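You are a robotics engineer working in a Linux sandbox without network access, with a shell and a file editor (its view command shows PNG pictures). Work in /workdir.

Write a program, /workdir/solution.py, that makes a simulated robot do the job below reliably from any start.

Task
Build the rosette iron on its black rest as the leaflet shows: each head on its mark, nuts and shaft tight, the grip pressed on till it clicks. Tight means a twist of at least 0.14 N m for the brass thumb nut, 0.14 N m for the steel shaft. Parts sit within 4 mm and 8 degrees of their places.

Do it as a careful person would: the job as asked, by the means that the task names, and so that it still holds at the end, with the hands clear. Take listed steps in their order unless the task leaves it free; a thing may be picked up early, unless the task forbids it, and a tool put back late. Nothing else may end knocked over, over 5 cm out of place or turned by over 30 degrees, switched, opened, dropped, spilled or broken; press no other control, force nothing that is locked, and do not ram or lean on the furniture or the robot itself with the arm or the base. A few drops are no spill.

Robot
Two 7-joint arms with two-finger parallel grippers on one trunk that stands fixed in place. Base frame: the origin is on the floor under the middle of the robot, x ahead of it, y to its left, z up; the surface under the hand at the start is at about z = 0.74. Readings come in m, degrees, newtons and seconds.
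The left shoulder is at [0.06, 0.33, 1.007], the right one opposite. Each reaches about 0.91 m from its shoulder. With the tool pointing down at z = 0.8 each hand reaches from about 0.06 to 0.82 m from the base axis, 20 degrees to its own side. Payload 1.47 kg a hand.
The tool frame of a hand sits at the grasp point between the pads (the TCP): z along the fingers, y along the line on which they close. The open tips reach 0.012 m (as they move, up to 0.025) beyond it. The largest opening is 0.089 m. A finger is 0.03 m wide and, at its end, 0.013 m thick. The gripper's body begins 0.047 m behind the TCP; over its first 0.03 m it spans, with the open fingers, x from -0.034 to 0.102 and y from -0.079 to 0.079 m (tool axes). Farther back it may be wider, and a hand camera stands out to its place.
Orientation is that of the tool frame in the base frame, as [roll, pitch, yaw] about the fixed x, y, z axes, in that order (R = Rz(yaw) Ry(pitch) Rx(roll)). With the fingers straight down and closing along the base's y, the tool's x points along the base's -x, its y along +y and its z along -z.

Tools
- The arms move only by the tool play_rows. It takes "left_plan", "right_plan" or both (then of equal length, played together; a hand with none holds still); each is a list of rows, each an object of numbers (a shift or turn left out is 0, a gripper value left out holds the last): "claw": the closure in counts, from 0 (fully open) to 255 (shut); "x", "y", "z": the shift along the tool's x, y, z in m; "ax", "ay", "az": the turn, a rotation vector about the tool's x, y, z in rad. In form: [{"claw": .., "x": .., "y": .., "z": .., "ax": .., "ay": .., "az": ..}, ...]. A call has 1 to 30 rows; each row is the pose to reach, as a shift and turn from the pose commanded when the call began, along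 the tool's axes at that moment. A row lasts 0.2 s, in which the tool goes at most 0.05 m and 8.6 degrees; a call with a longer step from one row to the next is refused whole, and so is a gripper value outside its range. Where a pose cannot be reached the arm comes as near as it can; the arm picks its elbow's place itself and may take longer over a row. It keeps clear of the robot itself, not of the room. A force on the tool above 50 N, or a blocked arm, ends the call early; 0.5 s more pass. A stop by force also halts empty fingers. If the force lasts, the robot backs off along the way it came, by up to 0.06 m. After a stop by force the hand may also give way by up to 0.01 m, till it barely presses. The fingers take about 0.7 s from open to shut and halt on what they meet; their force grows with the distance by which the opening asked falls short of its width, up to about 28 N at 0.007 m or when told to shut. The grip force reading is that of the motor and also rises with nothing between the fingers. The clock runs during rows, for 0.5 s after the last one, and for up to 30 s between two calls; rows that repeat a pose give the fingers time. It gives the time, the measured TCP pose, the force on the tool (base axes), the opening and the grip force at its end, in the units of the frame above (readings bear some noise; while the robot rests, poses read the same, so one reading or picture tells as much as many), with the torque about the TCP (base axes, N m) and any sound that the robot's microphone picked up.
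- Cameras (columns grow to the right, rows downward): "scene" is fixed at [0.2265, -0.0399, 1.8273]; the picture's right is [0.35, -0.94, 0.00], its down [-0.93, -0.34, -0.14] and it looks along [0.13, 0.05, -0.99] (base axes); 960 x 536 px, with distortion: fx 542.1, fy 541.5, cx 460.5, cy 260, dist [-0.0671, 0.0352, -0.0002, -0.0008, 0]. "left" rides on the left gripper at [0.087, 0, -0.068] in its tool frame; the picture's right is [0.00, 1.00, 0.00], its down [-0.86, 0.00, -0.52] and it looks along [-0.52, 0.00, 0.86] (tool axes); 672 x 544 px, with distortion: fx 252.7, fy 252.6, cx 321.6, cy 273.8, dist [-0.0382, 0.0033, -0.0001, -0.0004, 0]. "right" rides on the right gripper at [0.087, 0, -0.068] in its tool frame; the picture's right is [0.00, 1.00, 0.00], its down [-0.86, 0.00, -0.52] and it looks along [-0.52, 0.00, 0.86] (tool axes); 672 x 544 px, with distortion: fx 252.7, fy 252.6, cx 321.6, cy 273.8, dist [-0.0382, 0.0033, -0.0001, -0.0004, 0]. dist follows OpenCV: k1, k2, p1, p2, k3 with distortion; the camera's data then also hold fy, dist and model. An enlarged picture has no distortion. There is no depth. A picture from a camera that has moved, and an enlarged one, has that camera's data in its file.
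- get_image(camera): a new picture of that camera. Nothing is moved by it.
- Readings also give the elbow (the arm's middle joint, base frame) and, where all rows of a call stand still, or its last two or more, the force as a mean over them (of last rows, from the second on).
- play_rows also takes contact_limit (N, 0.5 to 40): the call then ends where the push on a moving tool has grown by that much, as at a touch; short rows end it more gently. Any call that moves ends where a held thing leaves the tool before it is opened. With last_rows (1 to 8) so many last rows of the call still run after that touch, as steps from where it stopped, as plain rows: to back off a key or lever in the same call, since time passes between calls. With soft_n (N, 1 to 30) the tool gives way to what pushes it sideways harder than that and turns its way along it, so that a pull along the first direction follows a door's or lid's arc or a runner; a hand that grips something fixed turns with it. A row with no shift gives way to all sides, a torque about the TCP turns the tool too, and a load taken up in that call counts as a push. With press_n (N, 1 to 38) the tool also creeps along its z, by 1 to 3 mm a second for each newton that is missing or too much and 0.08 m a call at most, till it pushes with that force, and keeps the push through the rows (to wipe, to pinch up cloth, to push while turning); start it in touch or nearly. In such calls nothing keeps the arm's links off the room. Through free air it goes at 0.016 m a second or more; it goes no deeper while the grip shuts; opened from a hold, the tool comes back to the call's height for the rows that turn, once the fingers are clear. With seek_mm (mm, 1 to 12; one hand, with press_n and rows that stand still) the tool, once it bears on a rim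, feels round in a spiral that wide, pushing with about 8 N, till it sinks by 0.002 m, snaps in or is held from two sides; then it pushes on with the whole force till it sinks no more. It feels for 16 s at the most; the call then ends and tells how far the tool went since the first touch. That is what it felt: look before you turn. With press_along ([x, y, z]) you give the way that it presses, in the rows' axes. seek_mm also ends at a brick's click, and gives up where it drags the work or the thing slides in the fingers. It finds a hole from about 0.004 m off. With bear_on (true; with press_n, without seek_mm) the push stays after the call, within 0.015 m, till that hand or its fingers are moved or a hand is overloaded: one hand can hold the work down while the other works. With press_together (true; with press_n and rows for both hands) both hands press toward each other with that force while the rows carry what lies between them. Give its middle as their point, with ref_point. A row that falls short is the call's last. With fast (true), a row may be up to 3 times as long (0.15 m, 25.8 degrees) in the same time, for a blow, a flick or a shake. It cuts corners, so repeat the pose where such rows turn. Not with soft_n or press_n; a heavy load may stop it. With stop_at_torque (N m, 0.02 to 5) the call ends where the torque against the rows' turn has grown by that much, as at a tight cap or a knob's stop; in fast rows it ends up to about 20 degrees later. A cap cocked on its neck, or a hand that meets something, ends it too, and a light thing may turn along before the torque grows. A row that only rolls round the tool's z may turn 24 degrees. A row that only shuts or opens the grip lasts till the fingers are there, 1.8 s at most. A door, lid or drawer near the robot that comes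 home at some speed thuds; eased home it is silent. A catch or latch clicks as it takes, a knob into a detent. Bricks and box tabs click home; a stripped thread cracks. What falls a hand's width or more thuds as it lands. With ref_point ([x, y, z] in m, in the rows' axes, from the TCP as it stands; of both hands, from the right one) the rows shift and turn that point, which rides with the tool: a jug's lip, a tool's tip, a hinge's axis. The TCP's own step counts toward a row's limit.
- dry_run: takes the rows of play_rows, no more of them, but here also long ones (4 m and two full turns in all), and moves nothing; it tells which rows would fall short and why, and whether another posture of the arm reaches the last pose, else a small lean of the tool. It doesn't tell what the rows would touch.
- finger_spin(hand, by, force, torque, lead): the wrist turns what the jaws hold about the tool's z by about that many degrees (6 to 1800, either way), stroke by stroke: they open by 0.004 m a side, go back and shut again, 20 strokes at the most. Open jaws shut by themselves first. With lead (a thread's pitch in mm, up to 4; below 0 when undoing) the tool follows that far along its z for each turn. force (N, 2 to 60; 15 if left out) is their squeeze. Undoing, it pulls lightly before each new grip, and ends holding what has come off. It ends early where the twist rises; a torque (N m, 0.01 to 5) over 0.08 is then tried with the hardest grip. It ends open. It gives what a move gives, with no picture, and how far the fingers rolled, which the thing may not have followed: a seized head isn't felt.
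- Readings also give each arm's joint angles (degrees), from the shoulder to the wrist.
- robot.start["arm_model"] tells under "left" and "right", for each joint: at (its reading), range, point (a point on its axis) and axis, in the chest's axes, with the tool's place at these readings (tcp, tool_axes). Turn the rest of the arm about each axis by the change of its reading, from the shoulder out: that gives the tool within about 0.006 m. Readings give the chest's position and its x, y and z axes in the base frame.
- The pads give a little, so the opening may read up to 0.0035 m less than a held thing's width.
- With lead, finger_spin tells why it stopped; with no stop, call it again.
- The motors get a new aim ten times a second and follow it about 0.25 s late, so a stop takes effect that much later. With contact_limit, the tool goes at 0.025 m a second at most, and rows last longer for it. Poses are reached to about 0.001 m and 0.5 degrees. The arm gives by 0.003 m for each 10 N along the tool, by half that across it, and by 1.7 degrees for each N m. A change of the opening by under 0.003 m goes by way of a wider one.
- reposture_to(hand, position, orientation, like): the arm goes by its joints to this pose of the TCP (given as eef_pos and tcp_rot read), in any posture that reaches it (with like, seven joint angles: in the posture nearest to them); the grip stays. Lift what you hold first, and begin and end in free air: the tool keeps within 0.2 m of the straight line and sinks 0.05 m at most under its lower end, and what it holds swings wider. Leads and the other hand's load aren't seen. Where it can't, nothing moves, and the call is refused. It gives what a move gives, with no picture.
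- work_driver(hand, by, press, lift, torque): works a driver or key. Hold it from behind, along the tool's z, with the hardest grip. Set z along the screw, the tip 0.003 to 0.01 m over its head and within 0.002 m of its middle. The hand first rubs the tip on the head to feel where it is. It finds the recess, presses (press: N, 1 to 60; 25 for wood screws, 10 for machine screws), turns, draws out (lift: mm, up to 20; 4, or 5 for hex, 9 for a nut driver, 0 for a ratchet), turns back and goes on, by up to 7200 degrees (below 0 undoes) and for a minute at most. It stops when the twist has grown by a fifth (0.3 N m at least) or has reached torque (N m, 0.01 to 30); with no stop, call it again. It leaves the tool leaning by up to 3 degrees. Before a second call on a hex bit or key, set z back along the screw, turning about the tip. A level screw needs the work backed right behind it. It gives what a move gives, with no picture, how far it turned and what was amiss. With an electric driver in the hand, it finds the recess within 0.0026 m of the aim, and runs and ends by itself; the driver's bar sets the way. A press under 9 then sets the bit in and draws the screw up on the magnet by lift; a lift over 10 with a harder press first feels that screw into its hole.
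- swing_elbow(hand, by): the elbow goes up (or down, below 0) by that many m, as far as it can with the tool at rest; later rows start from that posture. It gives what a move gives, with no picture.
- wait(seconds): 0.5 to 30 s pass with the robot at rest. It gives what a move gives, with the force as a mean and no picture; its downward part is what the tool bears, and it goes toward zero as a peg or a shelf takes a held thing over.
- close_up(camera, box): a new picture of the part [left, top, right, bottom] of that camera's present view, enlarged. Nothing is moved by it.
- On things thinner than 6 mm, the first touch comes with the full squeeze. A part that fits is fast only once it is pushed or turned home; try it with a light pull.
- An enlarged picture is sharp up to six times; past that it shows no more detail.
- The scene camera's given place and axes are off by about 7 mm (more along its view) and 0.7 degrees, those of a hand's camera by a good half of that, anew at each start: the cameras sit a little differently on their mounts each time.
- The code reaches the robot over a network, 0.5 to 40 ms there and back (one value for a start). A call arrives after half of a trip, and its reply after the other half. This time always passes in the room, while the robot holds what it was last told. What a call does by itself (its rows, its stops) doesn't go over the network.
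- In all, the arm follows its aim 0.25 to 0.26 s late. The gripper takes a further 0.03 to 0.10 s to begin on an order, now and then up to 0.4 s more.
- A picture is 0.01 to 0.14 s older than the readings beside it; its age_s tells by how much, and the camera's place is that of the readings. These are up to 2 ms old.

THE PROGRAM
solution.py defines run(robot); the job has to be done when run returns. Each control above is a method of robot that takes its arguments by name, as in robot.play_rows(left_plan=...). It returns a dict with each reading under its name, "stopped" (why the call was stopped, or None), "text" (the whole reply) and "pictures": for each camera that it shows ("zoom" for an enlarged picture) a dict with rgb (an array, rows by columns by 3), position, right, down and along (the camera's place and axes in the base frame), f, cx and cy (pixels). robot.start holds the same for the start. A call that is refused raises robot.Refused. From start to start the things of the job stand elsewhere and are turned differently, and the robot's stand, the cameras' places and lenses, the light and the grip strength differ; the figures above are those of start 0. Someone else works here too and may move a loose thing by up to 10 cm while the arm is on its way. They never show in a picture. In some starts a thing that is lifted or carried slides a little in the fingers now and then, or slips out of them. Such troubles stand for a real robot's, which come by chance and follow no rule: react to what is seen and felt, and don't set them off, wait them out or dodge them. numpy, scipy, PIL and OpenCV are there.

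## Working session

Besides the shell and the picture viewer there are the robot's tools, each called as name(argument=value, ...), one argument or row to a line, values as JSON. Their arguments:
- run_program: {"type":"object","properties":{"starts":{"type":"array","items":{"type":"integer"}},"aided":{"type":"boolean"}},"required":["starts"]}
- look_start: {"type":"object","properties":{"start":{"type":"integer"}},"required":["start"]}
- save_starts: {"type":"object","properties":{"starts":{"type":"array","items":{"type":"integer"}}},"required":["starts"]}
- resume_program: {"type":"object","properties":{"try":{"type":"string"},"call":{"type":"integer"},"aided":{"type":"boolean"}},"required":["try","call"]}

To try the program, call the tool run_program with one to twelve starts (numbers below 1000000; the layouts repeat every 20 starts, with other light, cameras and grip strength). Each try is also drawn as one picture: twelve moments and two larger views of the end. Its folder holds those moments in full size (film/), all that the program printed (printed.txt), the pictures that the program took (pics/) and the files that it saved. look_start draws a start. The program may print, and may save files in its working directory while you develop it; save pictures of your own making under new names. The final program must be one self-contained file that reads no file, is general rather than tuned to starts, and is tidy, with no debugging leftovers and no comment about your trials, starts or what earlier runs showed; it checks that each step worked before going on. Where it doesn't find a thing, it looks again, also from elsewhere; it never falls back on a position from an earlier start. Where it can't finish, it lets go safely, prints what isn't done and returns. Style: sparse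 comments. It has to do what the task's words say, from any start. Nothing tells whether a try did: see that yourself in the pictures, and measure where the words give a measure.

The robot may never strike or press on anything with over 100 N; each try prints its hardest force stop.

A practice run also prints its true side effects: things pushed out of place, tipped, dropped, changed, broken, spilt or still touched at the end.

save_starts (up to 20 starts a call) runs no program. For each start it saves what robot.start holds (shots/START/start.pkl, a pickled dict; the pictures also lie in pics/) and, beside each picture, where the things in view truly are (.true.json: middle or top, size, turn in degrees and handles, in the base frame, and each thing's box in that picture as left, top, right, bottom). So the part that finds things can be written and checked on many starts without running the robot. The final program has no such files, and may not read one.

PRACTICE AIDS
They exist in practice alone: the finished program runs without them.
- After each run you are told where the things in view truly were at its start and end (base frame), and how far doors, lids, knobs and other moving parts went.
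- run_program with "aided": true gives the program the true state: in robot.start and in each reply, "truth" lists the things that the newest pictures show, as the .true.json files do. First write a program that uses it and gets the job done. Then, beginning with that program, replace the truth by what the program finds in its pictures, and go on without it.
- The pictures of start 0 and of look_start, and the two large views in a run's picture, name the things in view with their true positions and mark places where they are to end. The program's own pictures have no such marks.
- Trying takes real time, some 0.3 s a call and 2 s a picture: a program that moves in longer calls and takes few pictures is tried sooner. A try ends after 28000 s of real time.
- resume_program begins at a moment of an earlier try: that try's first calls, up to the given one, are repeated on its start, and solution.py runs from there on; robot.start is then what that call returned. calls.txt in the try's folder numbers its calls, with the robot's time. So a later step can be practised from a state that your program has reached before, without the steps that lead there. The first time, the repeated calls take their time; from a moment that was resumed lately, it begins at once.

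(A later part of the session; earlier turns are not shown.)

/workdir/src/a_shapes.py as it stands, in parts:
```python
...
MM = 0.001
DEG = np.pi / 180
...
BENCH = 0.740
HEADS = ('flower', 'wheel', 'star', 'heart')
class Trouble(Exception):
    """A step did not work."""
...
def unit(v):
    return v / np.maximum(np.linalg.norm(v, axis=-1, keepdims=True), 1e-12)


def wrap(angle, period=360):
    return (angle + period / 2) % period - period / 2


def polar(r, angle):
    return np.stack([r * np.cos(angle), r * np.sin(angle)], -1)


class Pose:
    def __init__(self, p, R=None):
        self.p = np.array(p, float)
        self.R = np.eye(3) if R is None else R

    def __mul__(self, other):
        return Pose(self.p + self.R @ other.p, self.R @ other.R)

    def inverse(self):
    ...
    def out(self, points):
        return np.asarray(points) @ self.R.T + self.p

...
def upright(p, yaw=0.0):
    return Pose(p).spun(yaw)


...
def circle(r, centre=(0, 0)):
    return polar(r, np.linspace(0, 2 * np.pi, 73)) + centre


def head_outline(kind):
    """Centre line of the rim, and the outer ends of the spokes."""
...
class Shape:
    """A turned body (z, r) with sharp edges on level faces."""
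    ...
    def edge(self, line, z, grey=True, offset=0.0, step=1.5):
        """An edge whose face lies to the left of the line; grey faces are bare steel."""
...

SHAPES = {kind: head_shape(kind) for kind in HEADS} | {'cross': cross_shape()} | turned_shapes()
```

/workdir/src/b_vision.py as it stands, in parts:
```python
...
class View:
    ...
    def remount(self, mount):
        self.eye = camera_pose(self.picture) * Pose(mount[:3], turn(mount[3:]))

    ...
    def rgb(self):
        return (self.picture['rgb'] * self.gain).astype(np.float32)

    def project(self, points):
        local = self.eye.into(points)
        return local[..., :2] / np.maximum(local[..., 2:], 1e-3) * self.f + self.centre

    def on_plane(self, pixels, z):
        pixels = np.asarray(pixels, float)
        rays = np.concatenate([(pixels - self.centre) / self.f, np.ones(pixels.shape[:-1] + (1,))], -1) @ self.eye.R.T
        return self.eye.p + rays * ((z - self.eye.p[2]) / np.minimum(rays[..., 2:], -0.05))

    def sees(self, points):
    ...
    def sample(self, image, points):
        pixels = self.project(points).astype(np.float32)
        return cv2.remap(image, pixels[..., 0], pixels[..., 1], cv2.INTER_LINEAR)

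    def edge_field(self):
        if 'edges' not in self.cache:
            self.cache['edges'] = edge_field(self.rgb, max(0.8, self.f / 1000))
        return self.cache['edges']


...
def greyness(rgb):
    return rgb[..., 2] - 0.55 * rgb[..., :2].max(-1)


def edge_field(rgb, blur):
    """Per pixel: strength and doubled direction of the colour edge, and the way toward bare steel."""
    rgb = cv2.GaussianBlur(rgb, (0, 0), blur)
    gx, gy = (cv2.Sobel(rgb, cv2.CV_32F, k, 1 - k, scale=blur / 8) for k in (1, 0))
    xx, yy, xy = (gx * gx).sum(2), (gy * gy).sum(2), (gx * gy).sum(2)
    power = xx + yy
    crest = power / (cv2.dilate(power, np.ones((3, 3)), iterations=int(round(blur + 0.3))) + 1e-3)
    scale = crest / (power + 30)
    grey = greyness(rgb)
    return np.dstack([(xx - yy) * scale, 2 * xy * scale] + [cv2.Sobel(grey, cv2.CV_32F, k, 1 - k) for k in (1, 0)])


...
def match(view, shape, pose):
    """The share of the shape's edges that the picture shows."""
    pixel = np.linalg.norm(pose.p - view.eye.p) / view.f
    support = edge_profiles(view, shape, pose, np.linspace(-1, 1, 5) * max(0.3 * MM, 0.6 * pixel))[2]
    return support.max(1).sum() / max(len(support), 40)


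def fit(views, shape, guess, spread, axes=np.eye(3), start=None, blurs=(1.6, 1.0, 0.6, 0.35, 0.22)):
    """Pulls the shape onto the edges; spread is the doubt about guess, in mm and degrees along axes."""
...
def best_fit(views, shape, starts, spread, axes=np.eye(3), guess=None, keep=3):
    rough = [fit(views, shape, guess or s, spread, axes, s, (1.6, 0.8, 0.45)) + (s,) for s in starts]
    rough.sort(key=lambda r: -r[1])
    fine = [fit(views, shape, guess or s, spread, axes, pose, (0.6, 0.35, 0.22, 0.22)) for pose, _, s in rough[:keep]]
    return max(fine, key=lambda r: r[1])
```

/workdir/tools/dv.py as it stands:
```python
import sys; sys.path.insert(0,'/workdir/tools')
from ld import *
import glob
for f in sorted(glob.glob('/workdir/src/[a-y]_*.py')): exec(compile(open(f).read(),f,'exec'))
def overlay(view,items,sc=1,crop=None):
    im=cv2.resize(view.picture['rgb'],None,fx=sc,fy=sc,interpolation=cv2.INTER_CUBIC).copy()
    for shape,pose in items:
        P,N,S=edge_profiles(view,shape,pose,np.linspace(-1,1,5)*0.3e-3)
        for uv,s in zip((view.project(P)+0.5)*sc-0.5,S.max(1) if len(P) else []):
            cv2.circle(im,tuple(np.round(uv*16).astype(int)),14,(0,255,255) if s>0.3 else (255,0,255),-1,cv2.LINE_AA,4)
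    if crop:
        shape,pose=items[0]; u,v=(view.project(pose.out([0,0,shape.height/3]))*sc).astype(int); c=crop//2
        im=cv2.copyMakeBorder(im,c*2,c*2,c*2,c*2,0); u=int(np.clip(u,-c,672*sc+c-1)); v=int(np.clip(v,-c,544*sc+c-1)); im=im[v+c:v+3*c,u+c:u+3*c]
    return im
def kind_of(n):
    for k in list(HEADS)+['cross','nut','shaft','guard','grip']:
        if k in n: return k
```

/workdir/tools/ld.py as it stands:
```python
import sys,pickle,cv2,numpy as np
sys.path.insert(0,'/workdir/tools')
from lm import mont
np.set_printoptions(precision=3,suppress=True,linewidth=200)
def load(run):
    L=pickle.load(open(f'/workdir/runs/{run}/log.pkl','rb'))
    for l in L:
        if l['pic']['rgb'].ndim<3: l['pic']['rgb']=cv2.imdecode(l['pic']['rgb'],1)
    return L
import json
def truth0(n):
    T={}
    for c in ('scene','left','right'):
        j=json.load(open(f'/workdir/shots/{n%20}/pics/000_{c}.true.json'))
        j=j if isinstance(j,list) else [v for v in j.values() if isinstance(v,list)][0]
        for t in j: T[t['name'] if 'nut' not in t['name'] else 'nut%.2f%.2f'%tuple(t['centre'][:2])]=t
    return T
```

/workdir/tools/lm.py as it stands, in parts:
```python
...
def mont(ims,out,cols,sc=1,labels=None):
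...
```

View /workdir/v/a.png

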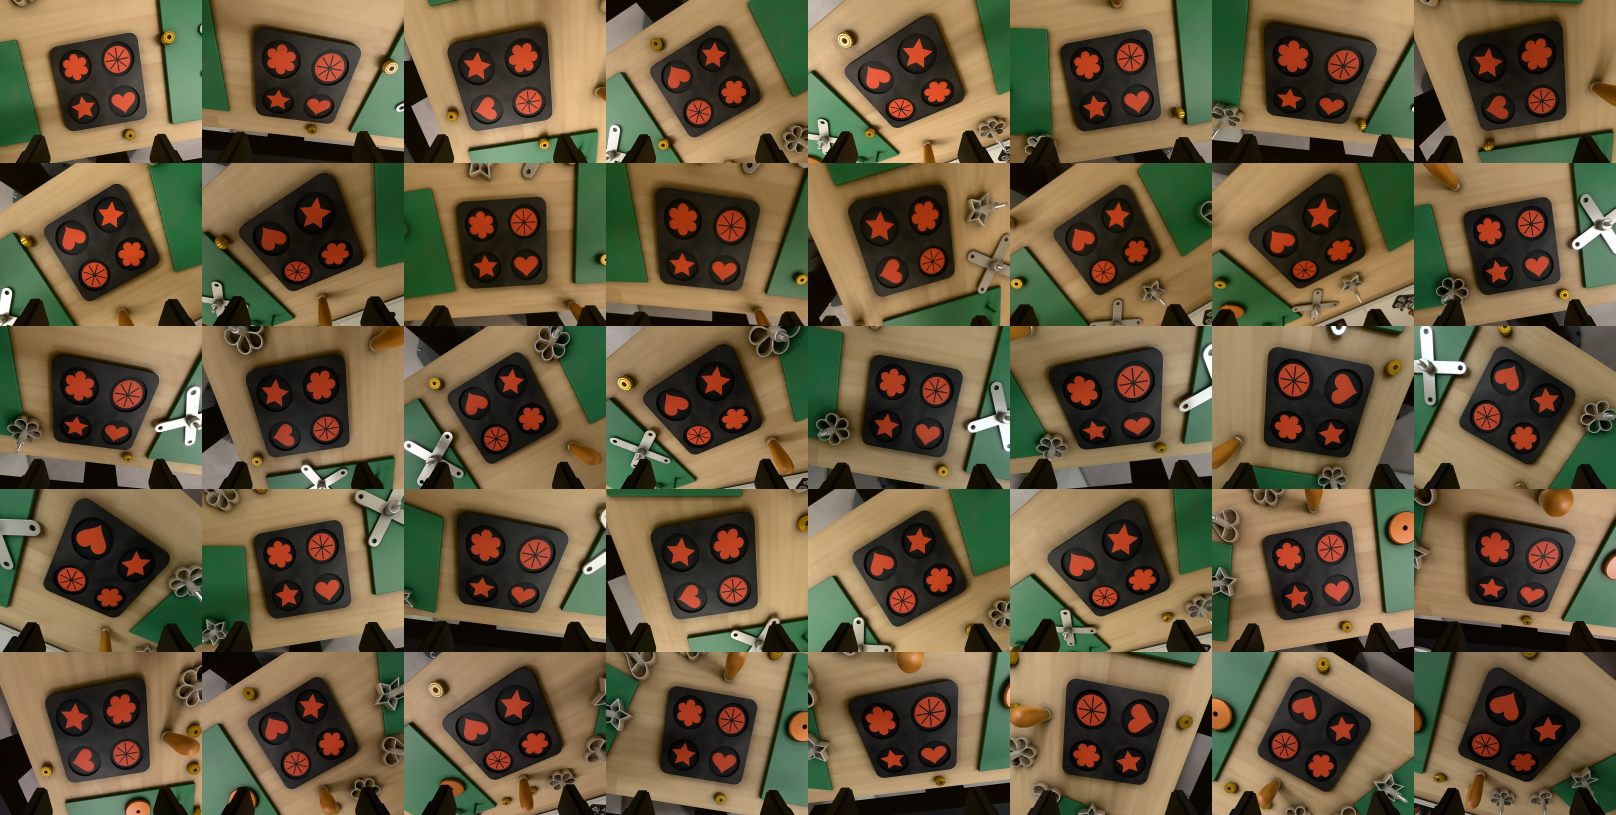

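```bash
cd /workdir; python3 - <<'E'
import re
s=open('src/b_vision.py').read()
s=s.replace("""    xx, yy, xy = (gx * gx).sum(2), (gy * gy).sum(2), (gx * gy).sum(2)
""","""    xx, yy, xy = (cv2.transform(a * b, np.ones((1, 3))) for a, b in ((gx, gx), (gy, gy), (gx, gy)))
""")
s=s.replace("return rgb[..., 2] - 0.55 * rgb[..., :2].max(-1)","return rgb[..., 2] - 0.55 * np.maximum(rgb[..., 0], rgb[..., 1])")
s=s.replace("return (self.picture['rgb'] * self.gain).astype(np.float32)","return self.picture['rgb'] * np.float32(self.gain)")
open('src/b_vision.py','w').write(s)
E
cat > src/c_find.py <<'E'


# ---------------------------------------------------------------- finding things

class Grid:
    """A level raster over the bench; rows run along y, columns along x."""

    def __init__(self, low, high, step):
        self.low, self.step = np.array(low[:2], float), step
        self.shape = tuple(np.maximum(np.ceil((np.array(high[:2]) - self.low) / step), 1).astype(int)[::-1])

    def points(self, z):
        rows, columns = np.indices(self.shape)
        return np.dstack([self.place(np.dstack([columns, rows])), np.full(self.shape, z)])

    def place(self, cells):
        return self.low + np.asarray(cells) * self.step

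    def cell(self, places):
        return (np.asarray(places)[..., :2] - self.low) / self.step

    def read(self, image, places):
        cells = np.clip(np.round(self.cell(places)).astype(int), 0, np.array(self.shape[::-1]) - 1)
        return image[cells[..., 1], cells[..., 0]]

    def draw(self, view, z):
        """The view as seen from straight above at height z, and where it is valid."""
        points = self.points(z)
        seen = cv2.resize(view.sees(points[1::3, 1::3]).astype(np.uint8), self.shape[::-1])
        return view.sample(view.rgb, points), cv2.erode(seen, np.ones((5, 5))) > 0


def footprint(view, low, high, step):
    corners = view.on_plane(np.array([[0, 0], [0, 1], [1, 0], [1, 1]]) * view.size, BENCH)[:, :2]
    low, high = np.maximum(corners.min(0), low), np.minimum(corners.max(0), high)
    return Grid(low, np.maximum(high, low + 0.15), step)


def disc(size):
    return cv2.getStructuringElement(cv2.MORPH_ELLIPSE, (int(size) | 1,) * 2)


def tidy(mask, opening, closing):
    mask = cv2.morphologyEx(mask.astype(np.uint8), cv2.MORPH_OPEN, disc(opening))
    return cv2.morphologyEx(mask, cv2.MORPH_CLOSE, disc(closing))


def blobs(mask, grid):
    """(centre, area in mm², outline) of each patch."""
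    found = []
    for line in cv2.findContours(mask, cv2.RETR_EXTERNAL, cv2.CHAIN_APPROX_NONE)[0]:
        m = cv2.moments(line)
        if m['m00'] > 4:
            centre = grid.place([m['m10'] / m['m00'], m['m01'] / m['m00']])
            found.append((centre, m['m00'] * (grid.step / MM) ** 2, grid.place(line[:, 0])))
    return found


def wood_balance(rgb):
    """Channel gains that give the bench its usual tone."""
    r, g, b = rgb[::3, ::3].reshape(-1, 3).T + 1.0
    wood = (r > 60) & (r < 250) & (g < 0.96 * r) & (g > 0.68 * r) & (b < 0.83 * g) & (b > 0.48 * g)
    if wood.mean() < 0.03:
        return np.ones(3)
    return np.array([1, 0.82 / np.median(g[wood] / r[wood]), 0.56 / np.median(b[wood] / r[wood])])


def colours(rgb):
    hue, sat, val = cv2.split(cv2.cvtColor(cv2.GaussianBlur(rgb, (0, 0), 0.7), cv2.COLOR_RGB2HSV))
    wood = (hue > 30) & (hue < 41) & (sat > 0.22) & (sat < 0.68) & (val > 45)
    if wood.mean() > 0.05:
        hue = hue + 35.5 - np.median(hue[wood])
    hue = wrap(hue)
    return {
        'wood': wood,
        'green': (hue > 105) & (hue < 175) & (sat > 0.2) & (val > 25),
        'blue': (hue < -120) & (hue > -165) & (sat > 0.3) & (val > 35),
        'white': (sat < 0.21) & (val > 75),
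        'red': (np.abs(hue - 5) < 14) & (sat > 0.5) & (val > 60),
        'brass': (hue > 39.3) & (hue < 62) & (val > 55) & ((sat > 0.72) | ((hue > 41.5) & (val > 190))),
        'orange': (hue > 8) & (val > 55) & (((hue < 33.3) & (sat > 0.68)) | ((hue < 28) & (sat > 0.2) & (val > 170))),
    }


def find_rest(view):
    """The rest's pose from four red marks on the corners of a square, or None."""
    z = BENCH + 8.7 * MM
    grid = footprint(view, [0.1, -0.6], [0.9, 0.6], 1.5 * MM)
    rgb, seen = grid.draw(view, z)
    marks = np.array([c for c, area, _ in blobs(tidy(colours(rgb)['red'] & seen, 1, 5), grid) if 450 < area < 2400])
    for a in marks:
        for b in marks:
            middle, half = (a + b) / 2, (a - b) / 2
            if abs(np.hypot(*half) - 56.6 * MM) < 4 * MM:
                others = middle + np.outer([1, -1], [-half[1], half[0]])
                if np.linalg.norm(marks[:, None] - others, axis=2).min(0).max() < 7 * MM:
                    return upright([*middle, z], wrap(np.arctan2(half[1], half[0]) / DEG - 45, 90))
    return None


def mark_lines(kind):
    rim, spokes = head_outline(kind)
    return 0.85 * rim, (0.85 * spokes if kind == 'wheel' else [])


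def read_marks(view, rest):
    """Each head's seat in the rest's frame, from the shape and turn of the marks."""
    ring = polar(np.arange(7, 27.0)[:, None], np.arange(0, 360, 0.5) * DEG)
    corners = polar(56.57 * MM, np.arange(45, 360, 90) * DEG)
    rgb = view.rgb
    red = rgb[..., 0] - rgb[..., 1]
    options = []
    for kind in HEADS:
        rim, spokes = mark_lines(kind)
        drawing = cv2.fillPoly(np.zeros((600, 600), np.float32), [np.int32(rim * 10 + 300)], 1)
        for end in spokes:
            cv2.line(drawing, (300, 300), tuple(np.int32(end * 10 + 300).tolist()), 0, 16)
        model = cv2.remap(drawing, *np.float32(ring * 10 + 300).transpose(2, 0, 1), cv2.INTER_LINEAR)
        model = np.fft.rfft(unit((model - model.mean()).ravel()).reshape(model.shape))
        for k, corner in enumerate(corners):
            seen = view.sample(red, rest.out(np.dstack([ring * MM + corner, np.zeros(ring.shape[:2])])))
            seen = np.fft.rfft(unit((seen - seen.mean()).ravel()).reshape(seen.shape))
            likeness = np.fft.irfft((seen * model.conj()).sum(0))
            options.append((likeness.max(), kind, k, wrap(likeness.argmax() / 2, SHAPES[kind].period)))
    seats, taken = {}, set()
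    for likeness, kind, k, yaw in sorted(options, reverse=True):
        if kind not in seats and k not in taken and likeness > 0.6:
            seats[kind] = upright([*corners[k], 0], yaw)
            taken.add(k)
    return seats if len(seats) == 4 else None


def marks_shape(seats):
    shape = Shape([(0, 0), (0.1, 0)], 360, 113)
    for kind, seat in seats.items():
        shape.edge(mark_lines(kind)[0] @ seat.R[:2, :2].T + seat.p[:2] / MM, 0, grey=False)
    return shape


def calibrate(views, rest, seats):
    """The camera's true seat on the hand and the rest's pose, from views of the marks at several turns."""
    shape, corners = marks_shape(seats), np.array([seat.p for seat in seats.values()])
    sightings = []
    for view in views:
        pose, score = fit([view], shape, find_rest_like(view, rest), (9, 9, 9, 2, 2, 3), blurs=(3, 2, 1, 0.6, 0.35, 0.25))
        if score > 0.45:
            sightings.append((view, view.project(pose.out(corners))))
    if len(sightings) < 4:
        raise Trouble('the marks were not seen well enough to set the camera')

    def errors(x):
        found, places = [], upright(x[6:9], x[9]).out(corners)
        for view, pixels in sightings:
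            view.remount(x[:6])
            found.append((view.on_plane(pixels, x[8]) - places)[:, :2].ravel() / (0.1 * MM))
        return np.concatenate(found + [x[:3] / (8 * MM), x[3:6] / DEG])

    x = least_squares(errors, np.r_[np.zeros(6), rest.p, rest.yaw], x_scale=[MM] * 9 + [1]).x
    x = least_squares(errors, x, x_scale=[MM] * 9 + [1], loss='soft_l1', f_scale=2).x
    return x[:6], upright(x[6:9], x[9]), np.sqrt(np.mean(errors(x)[:-6] ** 2)) * 0.1 * MM


def find_rest_like(view, rest):
    found = find_rest(view)
    return rest if found is None else upright(found.p, rest.yaw + wrap(found.yaw - rest.yaw, 90))


class Search:
    """Looks for loose parts in one view, within a box on the bench."""

    def __init__(self, view, low, high):
        self.view, self.grid = view, footprint(view, low, high, MM)
        rgb, self.seen = self.grid.draw(view, BENCH + 8 * MM)
        self.tones = {name: mask & self.seen for name, mask in colours(rgb).items()}
        self.fields = {}

    def on_bench(self, place, radius):
        ring = circle(radius + 8 * MM, place[:2])
        seen = self.grid.read(self.seen, ring)
        ground = self.grid.read(self.tones['wood'], ring) | self.grid.read(self.tones['green'], ring)
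        return seen.mean() > 0.5 and ground[seen].mean() > 0.35

    def field(self, z):
        if z not in self.fields:
            rgb, seen = self.grid.draw(self.view, BENCH + 5 * MM + z)
            field = cv2.GaussianBlur(edge_field(rgb, 0.7)[..., :2] * seen[..., None], (0, 0), 1.1)
            self.fields[z] = np.pad(np.ascontiguousarray(field[::2, ::2]), ((36, 36), (36, 36), (0, 0)))
        return self.fields[z]

    def by_outline(self, kind, count):
        shape = SHAPES[kind]
        levels = np.unique(shape.edges[:, 2])[:2 if kind == 'shaft' else 1]
        yaws = np.arange(0, shape.period or 1, 3 if kind == 'cross' else 5)
        half = int(shape.reach / (2 * MM)) + 2
        maps = []
        for yaw in yaws:
            total = 0
            for z in levels:
                edges = shape.edges[shape.edges[:, 2] == z]
                spots = upright([0, 0, 0], yaw).out(edges[:, :3])[:, :2] / (2 * MM) + half
                doubled = -polar(1, 2 * (np.arctan2(edges[:, 4], edges[:, 3]) + yaw * DEG)) / len(edges)
                pattern = np.zeros((2 * half + 1, 2 * half + 1, 2), np.float32)
                for corner in np.ndindex(2, 2):
                    cells = np.floor(spots).astype(int) + corner
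                    np.add.at(pattern, (cells[:, 1], cells[:, 0]), doubled * (1 - np.abs(spots - cells)).prod(1)[:, None])
                field = self.field(z)[36 - half:half - 36 or None, 36 - half:half - 36 or None]
                total = total + cv2.matchTemplate(field, pattern, cv2.TM_CCORR) / len(levels)
            maps.append(total)
        best, which = np.max(maps, 0), np.argmax(maps, 0)
        rows, columns = np.nonzero((best >= cv2.dilate(best, np.ones((11, 11)))) & (best > 0.06))
        found = []
        for k in np.argsort(-best[rows, columns]):
            place = self.grid.place([2 * columns[k], 2 * rows[k]])
            if len(found) < count and self.on_bench(place, shape.reach):
                found.append(upright([*place, BENCH + 5 * MM], yaws[which[rows[k], columns[k]]]))
        return found

    def by_colour(self, kind):
        tone, smallest, largest = {'nut': ('brass', 110, 1000), 'guard': ('orange', 1300, 3800),
                                   'grip': ('orange', 380, 3800)}[kind]
        found = []
        for place, area, line in blobs(tidy(self.tones[tone], 1 if kind == 'nut' else 3, 5), self.grid):
            centre, radius = cv2.minEnclosingCircle(np.float32(line))
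            if not smallest < area < largest or radius > (0.022 if kind == 'nut' else 0.09):
                continue
            if kind == 'grip':
                eye = self.view.eye.p
                away = unit(place - eye[:2])
                shrink = 1 - 0.06 / (eye[2] - BENCH - 8 * MM)
                far = line[np.argmax(line @ away)] if np.hypot(*(place - eye[:2])) > 0.04 else place + 15 * MM * away
                centre = eye[:2] + (far - eye[:2]) * shrink - 14.5 * MM * away
            if self.on_bench(place, radius):
                found.append(upright([*centre, BENCH + 3 * MM]))
        return found

    def guesses(self, kind, count=2):
        return self.by_colour(kind) if kind in ('nut', 'guard', 'grip') else self.by_outline(kind, count)
E
cat > tools/t_cal.py <<'E'
import sys,time; sys.path.insert(0,'/workdir/tools')
from dv import *
CAL={}
for r in (20,23,25,29,38,39):
    L=load(f'010_start{r}')
    for h in ('right','left'):
        P=[l['pic'] for l in L if l['tag']=='rest' and l['h']==h]
        gain=wood_balance(np.vstack([l['pic']['rgb'] for l in L if l['tag']=='survey' and l['h']==h]))
        V=[View(p,gain=gain) for p in P]; t0=time.time()
        rest=find_rest(V[0])
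        if rest is None: print(r,h,'no rest'); continue
        seats=read_marks(V[0],rest)
        try: m,rest,rms=calibrate(V,rest,seats)
        except Trouble as e: print(r,h,e); continue
        print(r,h,gain.round(2),m[:3]*1e3,m[3:]/DEG,(rest.p*1e3).round(2),round(rest.yaw,2),'rms',round(rms*1e3,3),{k:round(float(s.yaw+rest.yaw),1) for k,s in seats.items()},round(time.time()-t0,1))
        CAL[r,h]=(m,gain,rest.p)
pickle.dump(CAL,open('/workdir/cal10.pkl','wb'))
E
python3 tools/t_cal.py
```

```text
20 right [1.   1.01 0.97] [ 3.16  -1.658 -6.195] [ 0.108 -0.315  0.826] [399.86 -10.01 748.98] -0.61 rms 0.088 {'star': -0.6, 'heart': 0.4, 'flower': -0.6, 'wheel': -0.6} 1.7
20 left [1.   0.98 0.96] [ 3.345 -2.658  2.574] [ 0.544 -0.281  0.417] [400.03 -11.12 748.33] -0.41 rms 0.149 {'heart': -0.9, 'flower': -0.9, 'star': -0.9, 'wheel': -0.4} 1.3Traceback (most recent call last):
  File "/workdir/tools/t_cal.py", line 13, in <module>
    try: m,rest,rms=calibrate(V,rest,seats)
                    ~~~~~~~~~^^^^^^^^^^^^^^
  File "/workdir/src/c_find.py", line 142, in calibrate
    shape, corners = marks_shape(seats), np.array([seat.p for seat in seats.values()])
                     ~~~~~~~~~~~^^^^^^^
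  File "/workdir/src/c_find.py", line 135, in marks_shape
    for kind, seat in seats.items():
                      ^^^^^^^^^^^
AttributeError: 'NoneType' object has no attribute 'items'
```

```bash
cd /workdir; python3 - <<'E'
import sys,time; sys.path.insert(0,'/workdir/tools')
from dv import *
s=open('src/c_find.py').read().replace("    seats, taken = {}, set()","    print([(round(float(o[0]),2),o[1][:2],o[2]) for o in sorted(options,reverse=True)[:8]])\n    seats, taken = {}, set()")
exec(s)
for r in (20,23,25):
    L=load(f'010_start{r}')
    P=[l['pic'] for l in L if l['tag']=='rest' and l['h']=='right']
    v=View(P[0]); rest=find_rest(v); print(rest.p,rest.yaw); read_marks(v,rest)
E
```

```text
[ 0.397 -0.007  0.749] 0.2977440405338143
[(0.93, 'st', 1), (0.93, 'he', 2), (0.89, 'fl', 0), (0.66, 'he', 1), (0.66, 'st', 2), (0.65, 'wh', 3), (0.63, 'he', 0), (0.59, 'st', 0)]
[0.449 0.137 0.749] -0.046846862954481594
[(0.92, 'he', 2), (0.91, 'st', 1), (0.89, 'fl', 0), (0.66, 'he', 1), (0.59, 'wh', 3), (0.58, 'he', 0), (0.58, 'fl', 2), (0.57, 'st', 2)]
[0.401 0.144 0.749] 0.1921737217414119
[(0.79, 'he', 2), (0.77, 'st', 1), (0.71, 'fl', 0), (0.63, 'he', 1), (0.6, 'fl', 1), (0.55, 'fl', 2), (0.54, 'he', 0), (0.52, 'st', 0)]
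```

```bash
cd /workdir; python3 - <<'E'
s=open('src/c_find.py').read()
a=s.index('def find_rest(view):'); b=s.index('class Search:')
s=s[:a]+'''def find_rest(view):
    """The rest's pose, from four red marks on the corners of a square, or None."""
    z = BENCH + 8.7 * MM
    grid = footprint(view, [0.1, -0.6], [0.9, 0.6], 1.5 * MM)
    rgb, seen = grid.draw(view, z)
    marks = np.array([c for c, area, _ in blobs(tidy(colours(rgb)['red'] & seen, 1, 5), grid) if 450 < area < 2400])
    for a in marks:
        for b in marks:
            middle, half = (a + b) / 2, (a - b) / 2
            others = middle + np.outer([1, -1], [-half[1], half[0]])
            if abs(np.hypot(*half) - 56.6 * MM) < 4 * MM and distances(marks, others).min(0).max() < 7 * MM:
                yaw = np.arctan2(half[1], half[0]) / DEG + 45
                starts = [upright([*middle, z], yaw + quarter) for quarter in (0, 90, 180, 270)]
                pose, score = best_fit([view], MARKS, starts, (5, 5, 8, 1, 1, 2), keep=1)
                return upright([*view.on_plane(view.project(pose.p), z)], pose.yaw) if score > 0.45 else None
    return None


def calibrate(views):
    """The camera's true seat on the hand and the rest's pose, from views of the marks at several turns."""
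    corners = np.array([seat.p for seat in SEATS.values()])
    sightings = []
    for view in views:
        rest = find_rest(view)
        if rest is not None:
            pose = fit([view], MARKS, rest, (9, 9, 9, 2, 2, 3))[0]
            sightings.append((view, view.project(pose.out(corners)), rest))
    if len(sightings) < 4:
        raise Trouble('the marks were not seen well enough to set the camera')

    def errors(x):
        found, places = [], upright(x[6:9], x[9]).out(corners)
        for view, pixels, _ in sightings:
            view.remount(x[:6])
            found.append((view.on_plane(pixels, x[8]) - places)[:, :2].ravel() / (0.1 * MM))
        return np.concatenate(found + [x[:3] / (8 * MM), x[3:6] / DEG])

    rest = sightings[0][2]
    x = least_squares(errors, np.r_[np.zeros(6), rest.p, rest.yaw], x_scale=[MM] * 9 + [1]).x
    x = least_squares(errors, x, x_scale=[MM] * 9 + [1], loss='soft_l1', f_scale=2).x
    return x[:6], upright(x[6:9], x[9]), np.sqrt(np.mean(errors(x)[:-6] ** 2)) * 0.1 * MM


'''+s[b:]
open('src/c_find.py','w').write(s)
s=open('src/a_shapes.py').read()
s=s.replace('''SHAPES = {''','''def marks_shape():
    shape = Shape([(0, 0), (0.1, 0)], 360, 113)
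    for kind, seat in SEATS.items():
        shape.edge(0.85 * head_outline(kind)[0] + seat.p[:2] / MM, 0, grey=False)
    return shape


SEATS = {kind: Pose([x * MM, y * MM, 0]) for kind, (x, y) in zip(HEADS, ((40, 40), (40, -40), (-40, 40), (-40, -40)))}
MARKS = marks_shape()
SHAPES = {''')
s=s.replace('''class Pose:''','''def distances(a, b):
    return np.linalg.norm(np.asarray(a)[:, None, :2] - np.asarray(b)[None, :, :2], axis=2)


class Pose:''')
open('src/a_shapes.py','w').write(s)
E
cat > tools/t_cal.py <<'E'
import sys,time; sys.path.insert(0,'/workdir/tools')
from dv import *
CAL={}; ims=[]
for r in (20,23,25,29,38,39):
    L=load(f'010_start{r}')
    for h in ('right','left'):
        P=[l['pic'] for l in L if l['tag']=='rest' and l['h']==h]
        gain=wood_balance(np.vstack([l['pic']['rgb'] for l in L if l['tag']=='survey' and l['h']==h]))
        V=[View(p,gain=gain) for p in P]; t0=time.time()
        try: m,rest,rms=calibrate(V)
        except Trouble as e: print(r,h,e); continue
        print(r,h,gain.round(2),m[:3]*1e3,m[3:]/DEG,(rest.p*1e3).round(2),round(rest.yaw,2),'rms',round(rms*1e3,3),[round(float(match(v,MARKS,rest)),2) for v in V],round(time.time()-t0,1))
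        CAL[r,h]=(m,gain,rest.p)
        if r==29: ims.append(overlay(V[0],[(MARKS,rest)],2,800))
mont(ims,'/workdir/v/a.png',2)
pickle.dump(CAL,open('/workdir/cal10.pkl','wb'))
E
python3 tools/t_cal.py
```

```text
20 right [1.   1.01 0.97] [ 3.188 -1.682 -6.199] [ 0.103 -0.325  0.854] [399.86 -10.01 748.97] -0.64 rms 0.089 [0.73, 0.72, 0.72, 0.72, 0.74] 2.4
20 left [1.   0.98 0.96] [ 3.353 -2.68   2.6  ] [ 0.54  -0.283  0.417] [400.02 -11.13 748.33] -0.44 rms 0.148 [0.74, 0.71, 0.68, 0.73, 0.72] 2.3
23 right [1.   1.01 1.  ] [-2.668 -1.149  4.74 ] [-0.078  0.077 -0.267] [449.67 139.83 749.78] 0.31 rms 0.104 [0.73, 0.72, 0.72, 0.73, 0.72] 2.7
23 left the marks were not seen well enough to set the camera
25 right [1.   1.04 1.09] [ 3.515 -1.689 12.046] [-0.199 -0.447  1.232] [399.91 140.95 751.14] -1.31 rms 0.579 [0.67, 0.27, 0.75, 0.75, 0.75] 2.9
25 left the marks were not seen well enough to set the camera
29 right [1.   0.99 0.94] [ 3.876 -2.686 -7.869] [ 0.169 -0.464  1.118] [500.6   90.5  749.56] -1.38 rms 0.172 [0.72, 0.72, 0.72, 0.73, 0.72] 2.6
29 left [1.   0.96 0.93] [-2.745 -0.63   5.986] [-0.037  0.297 -1.348] [500.14  91.02 749.24] 1.2 rms 0.173 [0.72, 0.72, 0.73, 0.72, 0.73] 2.4
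38 right [1.   0.99 0.96] [ 0.007 -0.078  1.694] [ 0.059 -0.574  0.39 ] [400.38 -59.85 749.28] -0.8 rms 0.112 [0.73, 0.72, 0.73, 0.73, 0.73] 2.2
38 left [1.   1.02 1.01] [-2.166  0.166 -0.735] [0.326 0.082 0.548] [400.55 -59.27 748.7 ] -0.23 rms 0.242 [0.74, 0.73, 0.72, 0.73, 0.63] 2.3
39 right [1.   1.01 0.93] [-2.781 -1.784 -4.795] [ 0.003  0.438 -0.064] [399.61  90.59 749.3 ] 0.22 rms 0.122 [0.73, 0.73, 0.72, 0.72, 0.73] 2.4
39 left [1.   0.97 0.9 ] [ 0.633 -3.188 -0.093] [ 0.425 -0.328  0.357] [399.04  90.29 748.63] -0.39 rms 0.114 [0.72, 0.72, 0.73, 0.72, 0.72] 2.0
```

View /workdir/v/a.png

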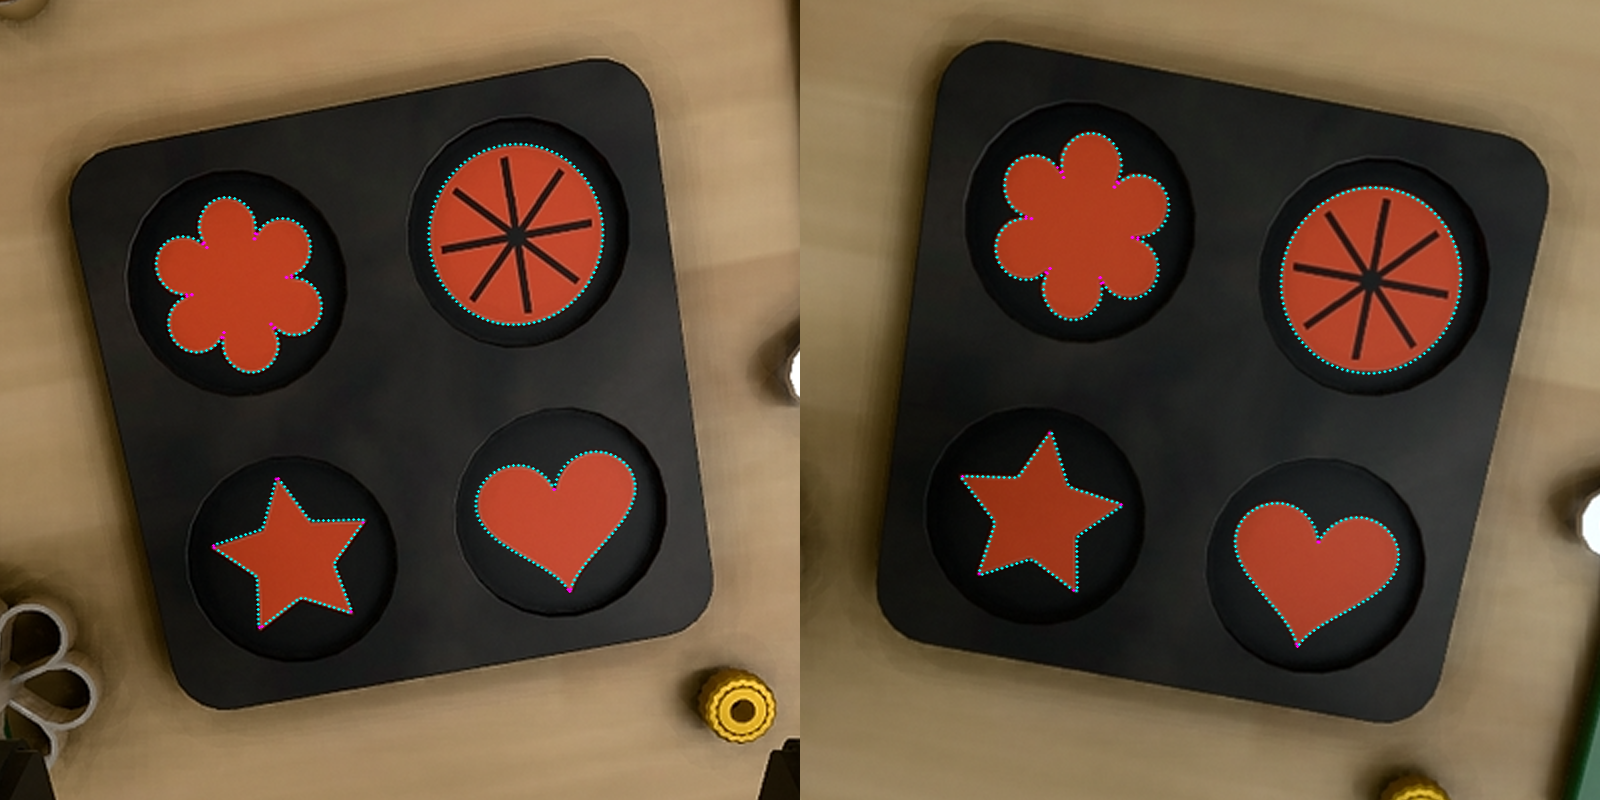

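```bash
cd /workdir; cat > tools/t_det.py <<'E'
import sys,time; sys.path.insert(0,'/workdir/tools')
from dv import *
CAL=pickle.load(open('/workdir/cal10.pkl','rb'))
from collections import defaultdict
good=defaultdict(list); bad=defaultdict(list); miss=[]; tt=defaultdict(float); ims=[]
for r in (20,23,25,29,38,39):
    L=load(f'010_start{r}'); rest=CAL[r,'right'][2]
    for i,l in enumerate(L):
        if l['tag']!='survey': continue
        h=l['h']; m,gain,_=CAL.get((r,h),(np.zeros(6),wood_balance(l['pic']['rgb']),0))
        v=View(l['pic'],m,gain); t0=time.time(); S=Search(v,rest[:2]+[-0.22,-0.5],rest[:2]+[0.36,0.5]); tt['init']+=time.time()-t0
        items=[]
        for k in SHAPES:
            t0=time.time(); G=S.guesses(k,3 if k=='shaft' else 2); tt[k]+=time.time()-t0
            T=[t for t in l['truth'] if kind_of(t['name'])==k]; hit=set()
            for g in G:
                if np.abs(g.p-rest)[:2].max()<0.08: continue
                t0=time.time(); p,s=fit([v],SHAPES[k],g,(6,6,3,5,5,6),blurs=(2.2,1.5,1,0.6,0.45)); tt['fit']+=time.time()-t0
                c=p.out([0,0,SHAPES[k].height/2])
                d=[np.linalg.norm(c[:2]-t['centre'][:2]) for t in T]
                if d and min(d)<0.009: good[k].append(round(float(s),2)); hit.add(int(np.argmin(d)))
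                else: bad[k].append(round(float(s),2))
            for j,t in enumerate(T):
                c=np.array(t['centre']); uv=v.project(c)
                if j not in hit and (uv>45).all() and (uv<v.size-45).all():
                    miss.append((r,i,k,t['tilt'])); u,w=uv.astype(int); ims.append(cv2.copyMakeBorder(l['pic']['rgb'],90,90,90,90,0)[w:w+180,u:u+180])
for k in SHAPES: print(k,'good',sorted(good[k]),'\n    bad',sorted(bad[k])[::-1][:10],len(bad[k]))
print(miss); print({k:round(x/48,2) for k,x in tt.items()})
if ims: mont(ims,'/workdir/v/a.png',6,1.5,miss)
E
python3 tools/t_det.py
```

```text
flower good [0.5, 0.52, 0.54, 0.56, 0.56, 0.57, 0.57, 0.57, 0.58, 0.59, 0.59, 0.59, 0.6, 0.6, 0.61, 0.61, 0.62, 0.64, 0.64] 
    bad [0.27, 0.24, 0.23, 0.23, 0.22, 0.22, 0.22, 0.22, 0.22, 0.21] 58
wheel good [0.52, 0.56, 0.56, 0.58, 0.6, 0.61, 0.62, 0.62, 0.62, 0.64, 0.64] 
    bad [0.26, 0.22, 0.22, 0.22, 0.21, 0.21, 0.21, 0.21, 0.2, 0.2] 63
star good [0.52, 0.52, 0.52, 0.53, 0.54, 0.54, 0.55, 0.55, 0.56, 0.58, 0.58, 0.59] 
    bad [0.57, 0.56, 0.16, 0.14, 0.14, 0.13, 0.13, 0.13, 0.13, 0.12] 83
heart good [0.5, 0.52, 0.53, 0.53, 0.54, 0.58, 0.59, 0.6, 0.61, 0.62, 0.63, 0.63, 0.63] 
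    bad [0.24, 0.22, 0.21, 0.21, 0.2, 0.19, 0.19, 0.18, 0.17, 0.17] 81
cross good [0.51, 0.61, 0.62, 0.64, 0.64, 0.65, 0.65, 0.67, 0.68, 0.7, 0.71, 0.72, 0.72, 0.72, 0.74] 
    bad [0.18, 0.16, 0.15, 0.15, 0.14, 0.14, 0.14, 0.14, 0.14, 0.13] 67
nut good [0.16, 0.19, 0.19, 0.2, 0.21, 0.21, 0.24, 0.29, 0.32, 0.33, 0.36, 0.36, 0.36, 0.37, 0.37, 0.37, 0.38, 0.39, 0.39, 0.39, 0.39, 0.41, 0.45, 0.45, 0.45, 0.46, 0.46, 0.46, 0.47, 0.47, 0.47, 0.47, 0.47, 0.49, 0.49, 0.49, 0.49, 0.5, 0.5, 0.5, 0.5, 0.5, 0.5, 0.51, 0.52, 0.55, 0.55, 0.55, 0.57, 0.6, 0.63] 
    bad [0.41, 0.29, 0.15, 0.15, 0.1, 0.1] 6
shaft good [0.38, 0.43, 0.43, 0.44, 0.45, 0.5, 0.5, 0.5, 0.52] 
    bad [0.25, 0.23, 0.23, 0.23, 0.22, 0.22, 0.22, 0.22, 0.21, 0.21] 133
guard good [0.45, 0.56, 0.57, 0.59, 0.59, 0.59, 0.6, 0.61, 0.63, 0.64, 0.64, 0.64, 0.64, 0.66, 0.68] 
    bad [] 0
grip good [0.28, 0.32, 0.35, 0.38, 0.41, 0.44, 0.47] 
    bad [0.23, 0.22, 0.21, 0.2, 0.19, 0.17, 0.17, 0.13, 0.12, 0.12] 19
[(20, 3, 'nut', 0), (20, 27, 'nut', 0), (20, 28, 'nut', 0), (23, 1, 'shaft', 0), (23, 25, 'star', 0), (23, 26, 'star', 0), (25, 1, 'shaft', 0), (25, 2, 'shaft', 0), (25, 3, 'grip', 0), (29, 1, 'shaft', 0), (29, 26, 'grip', 0), (38, 1, 'shaft', 0), (39, 1, 'shaft', 0), (39, 2, 'shaft', 0), (39, 27, 'nut', 0)]
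{'init': 0.11, 'flower': 0.48, 'fit': 0.78, 'wheel': 0.27, 'star': 0.43, 'heart': 2.05, 'cross': 0.79, 'nut': 0.0, 'shaft': 0.32, 'guard': 0.0, 'grip': 0.0}
```

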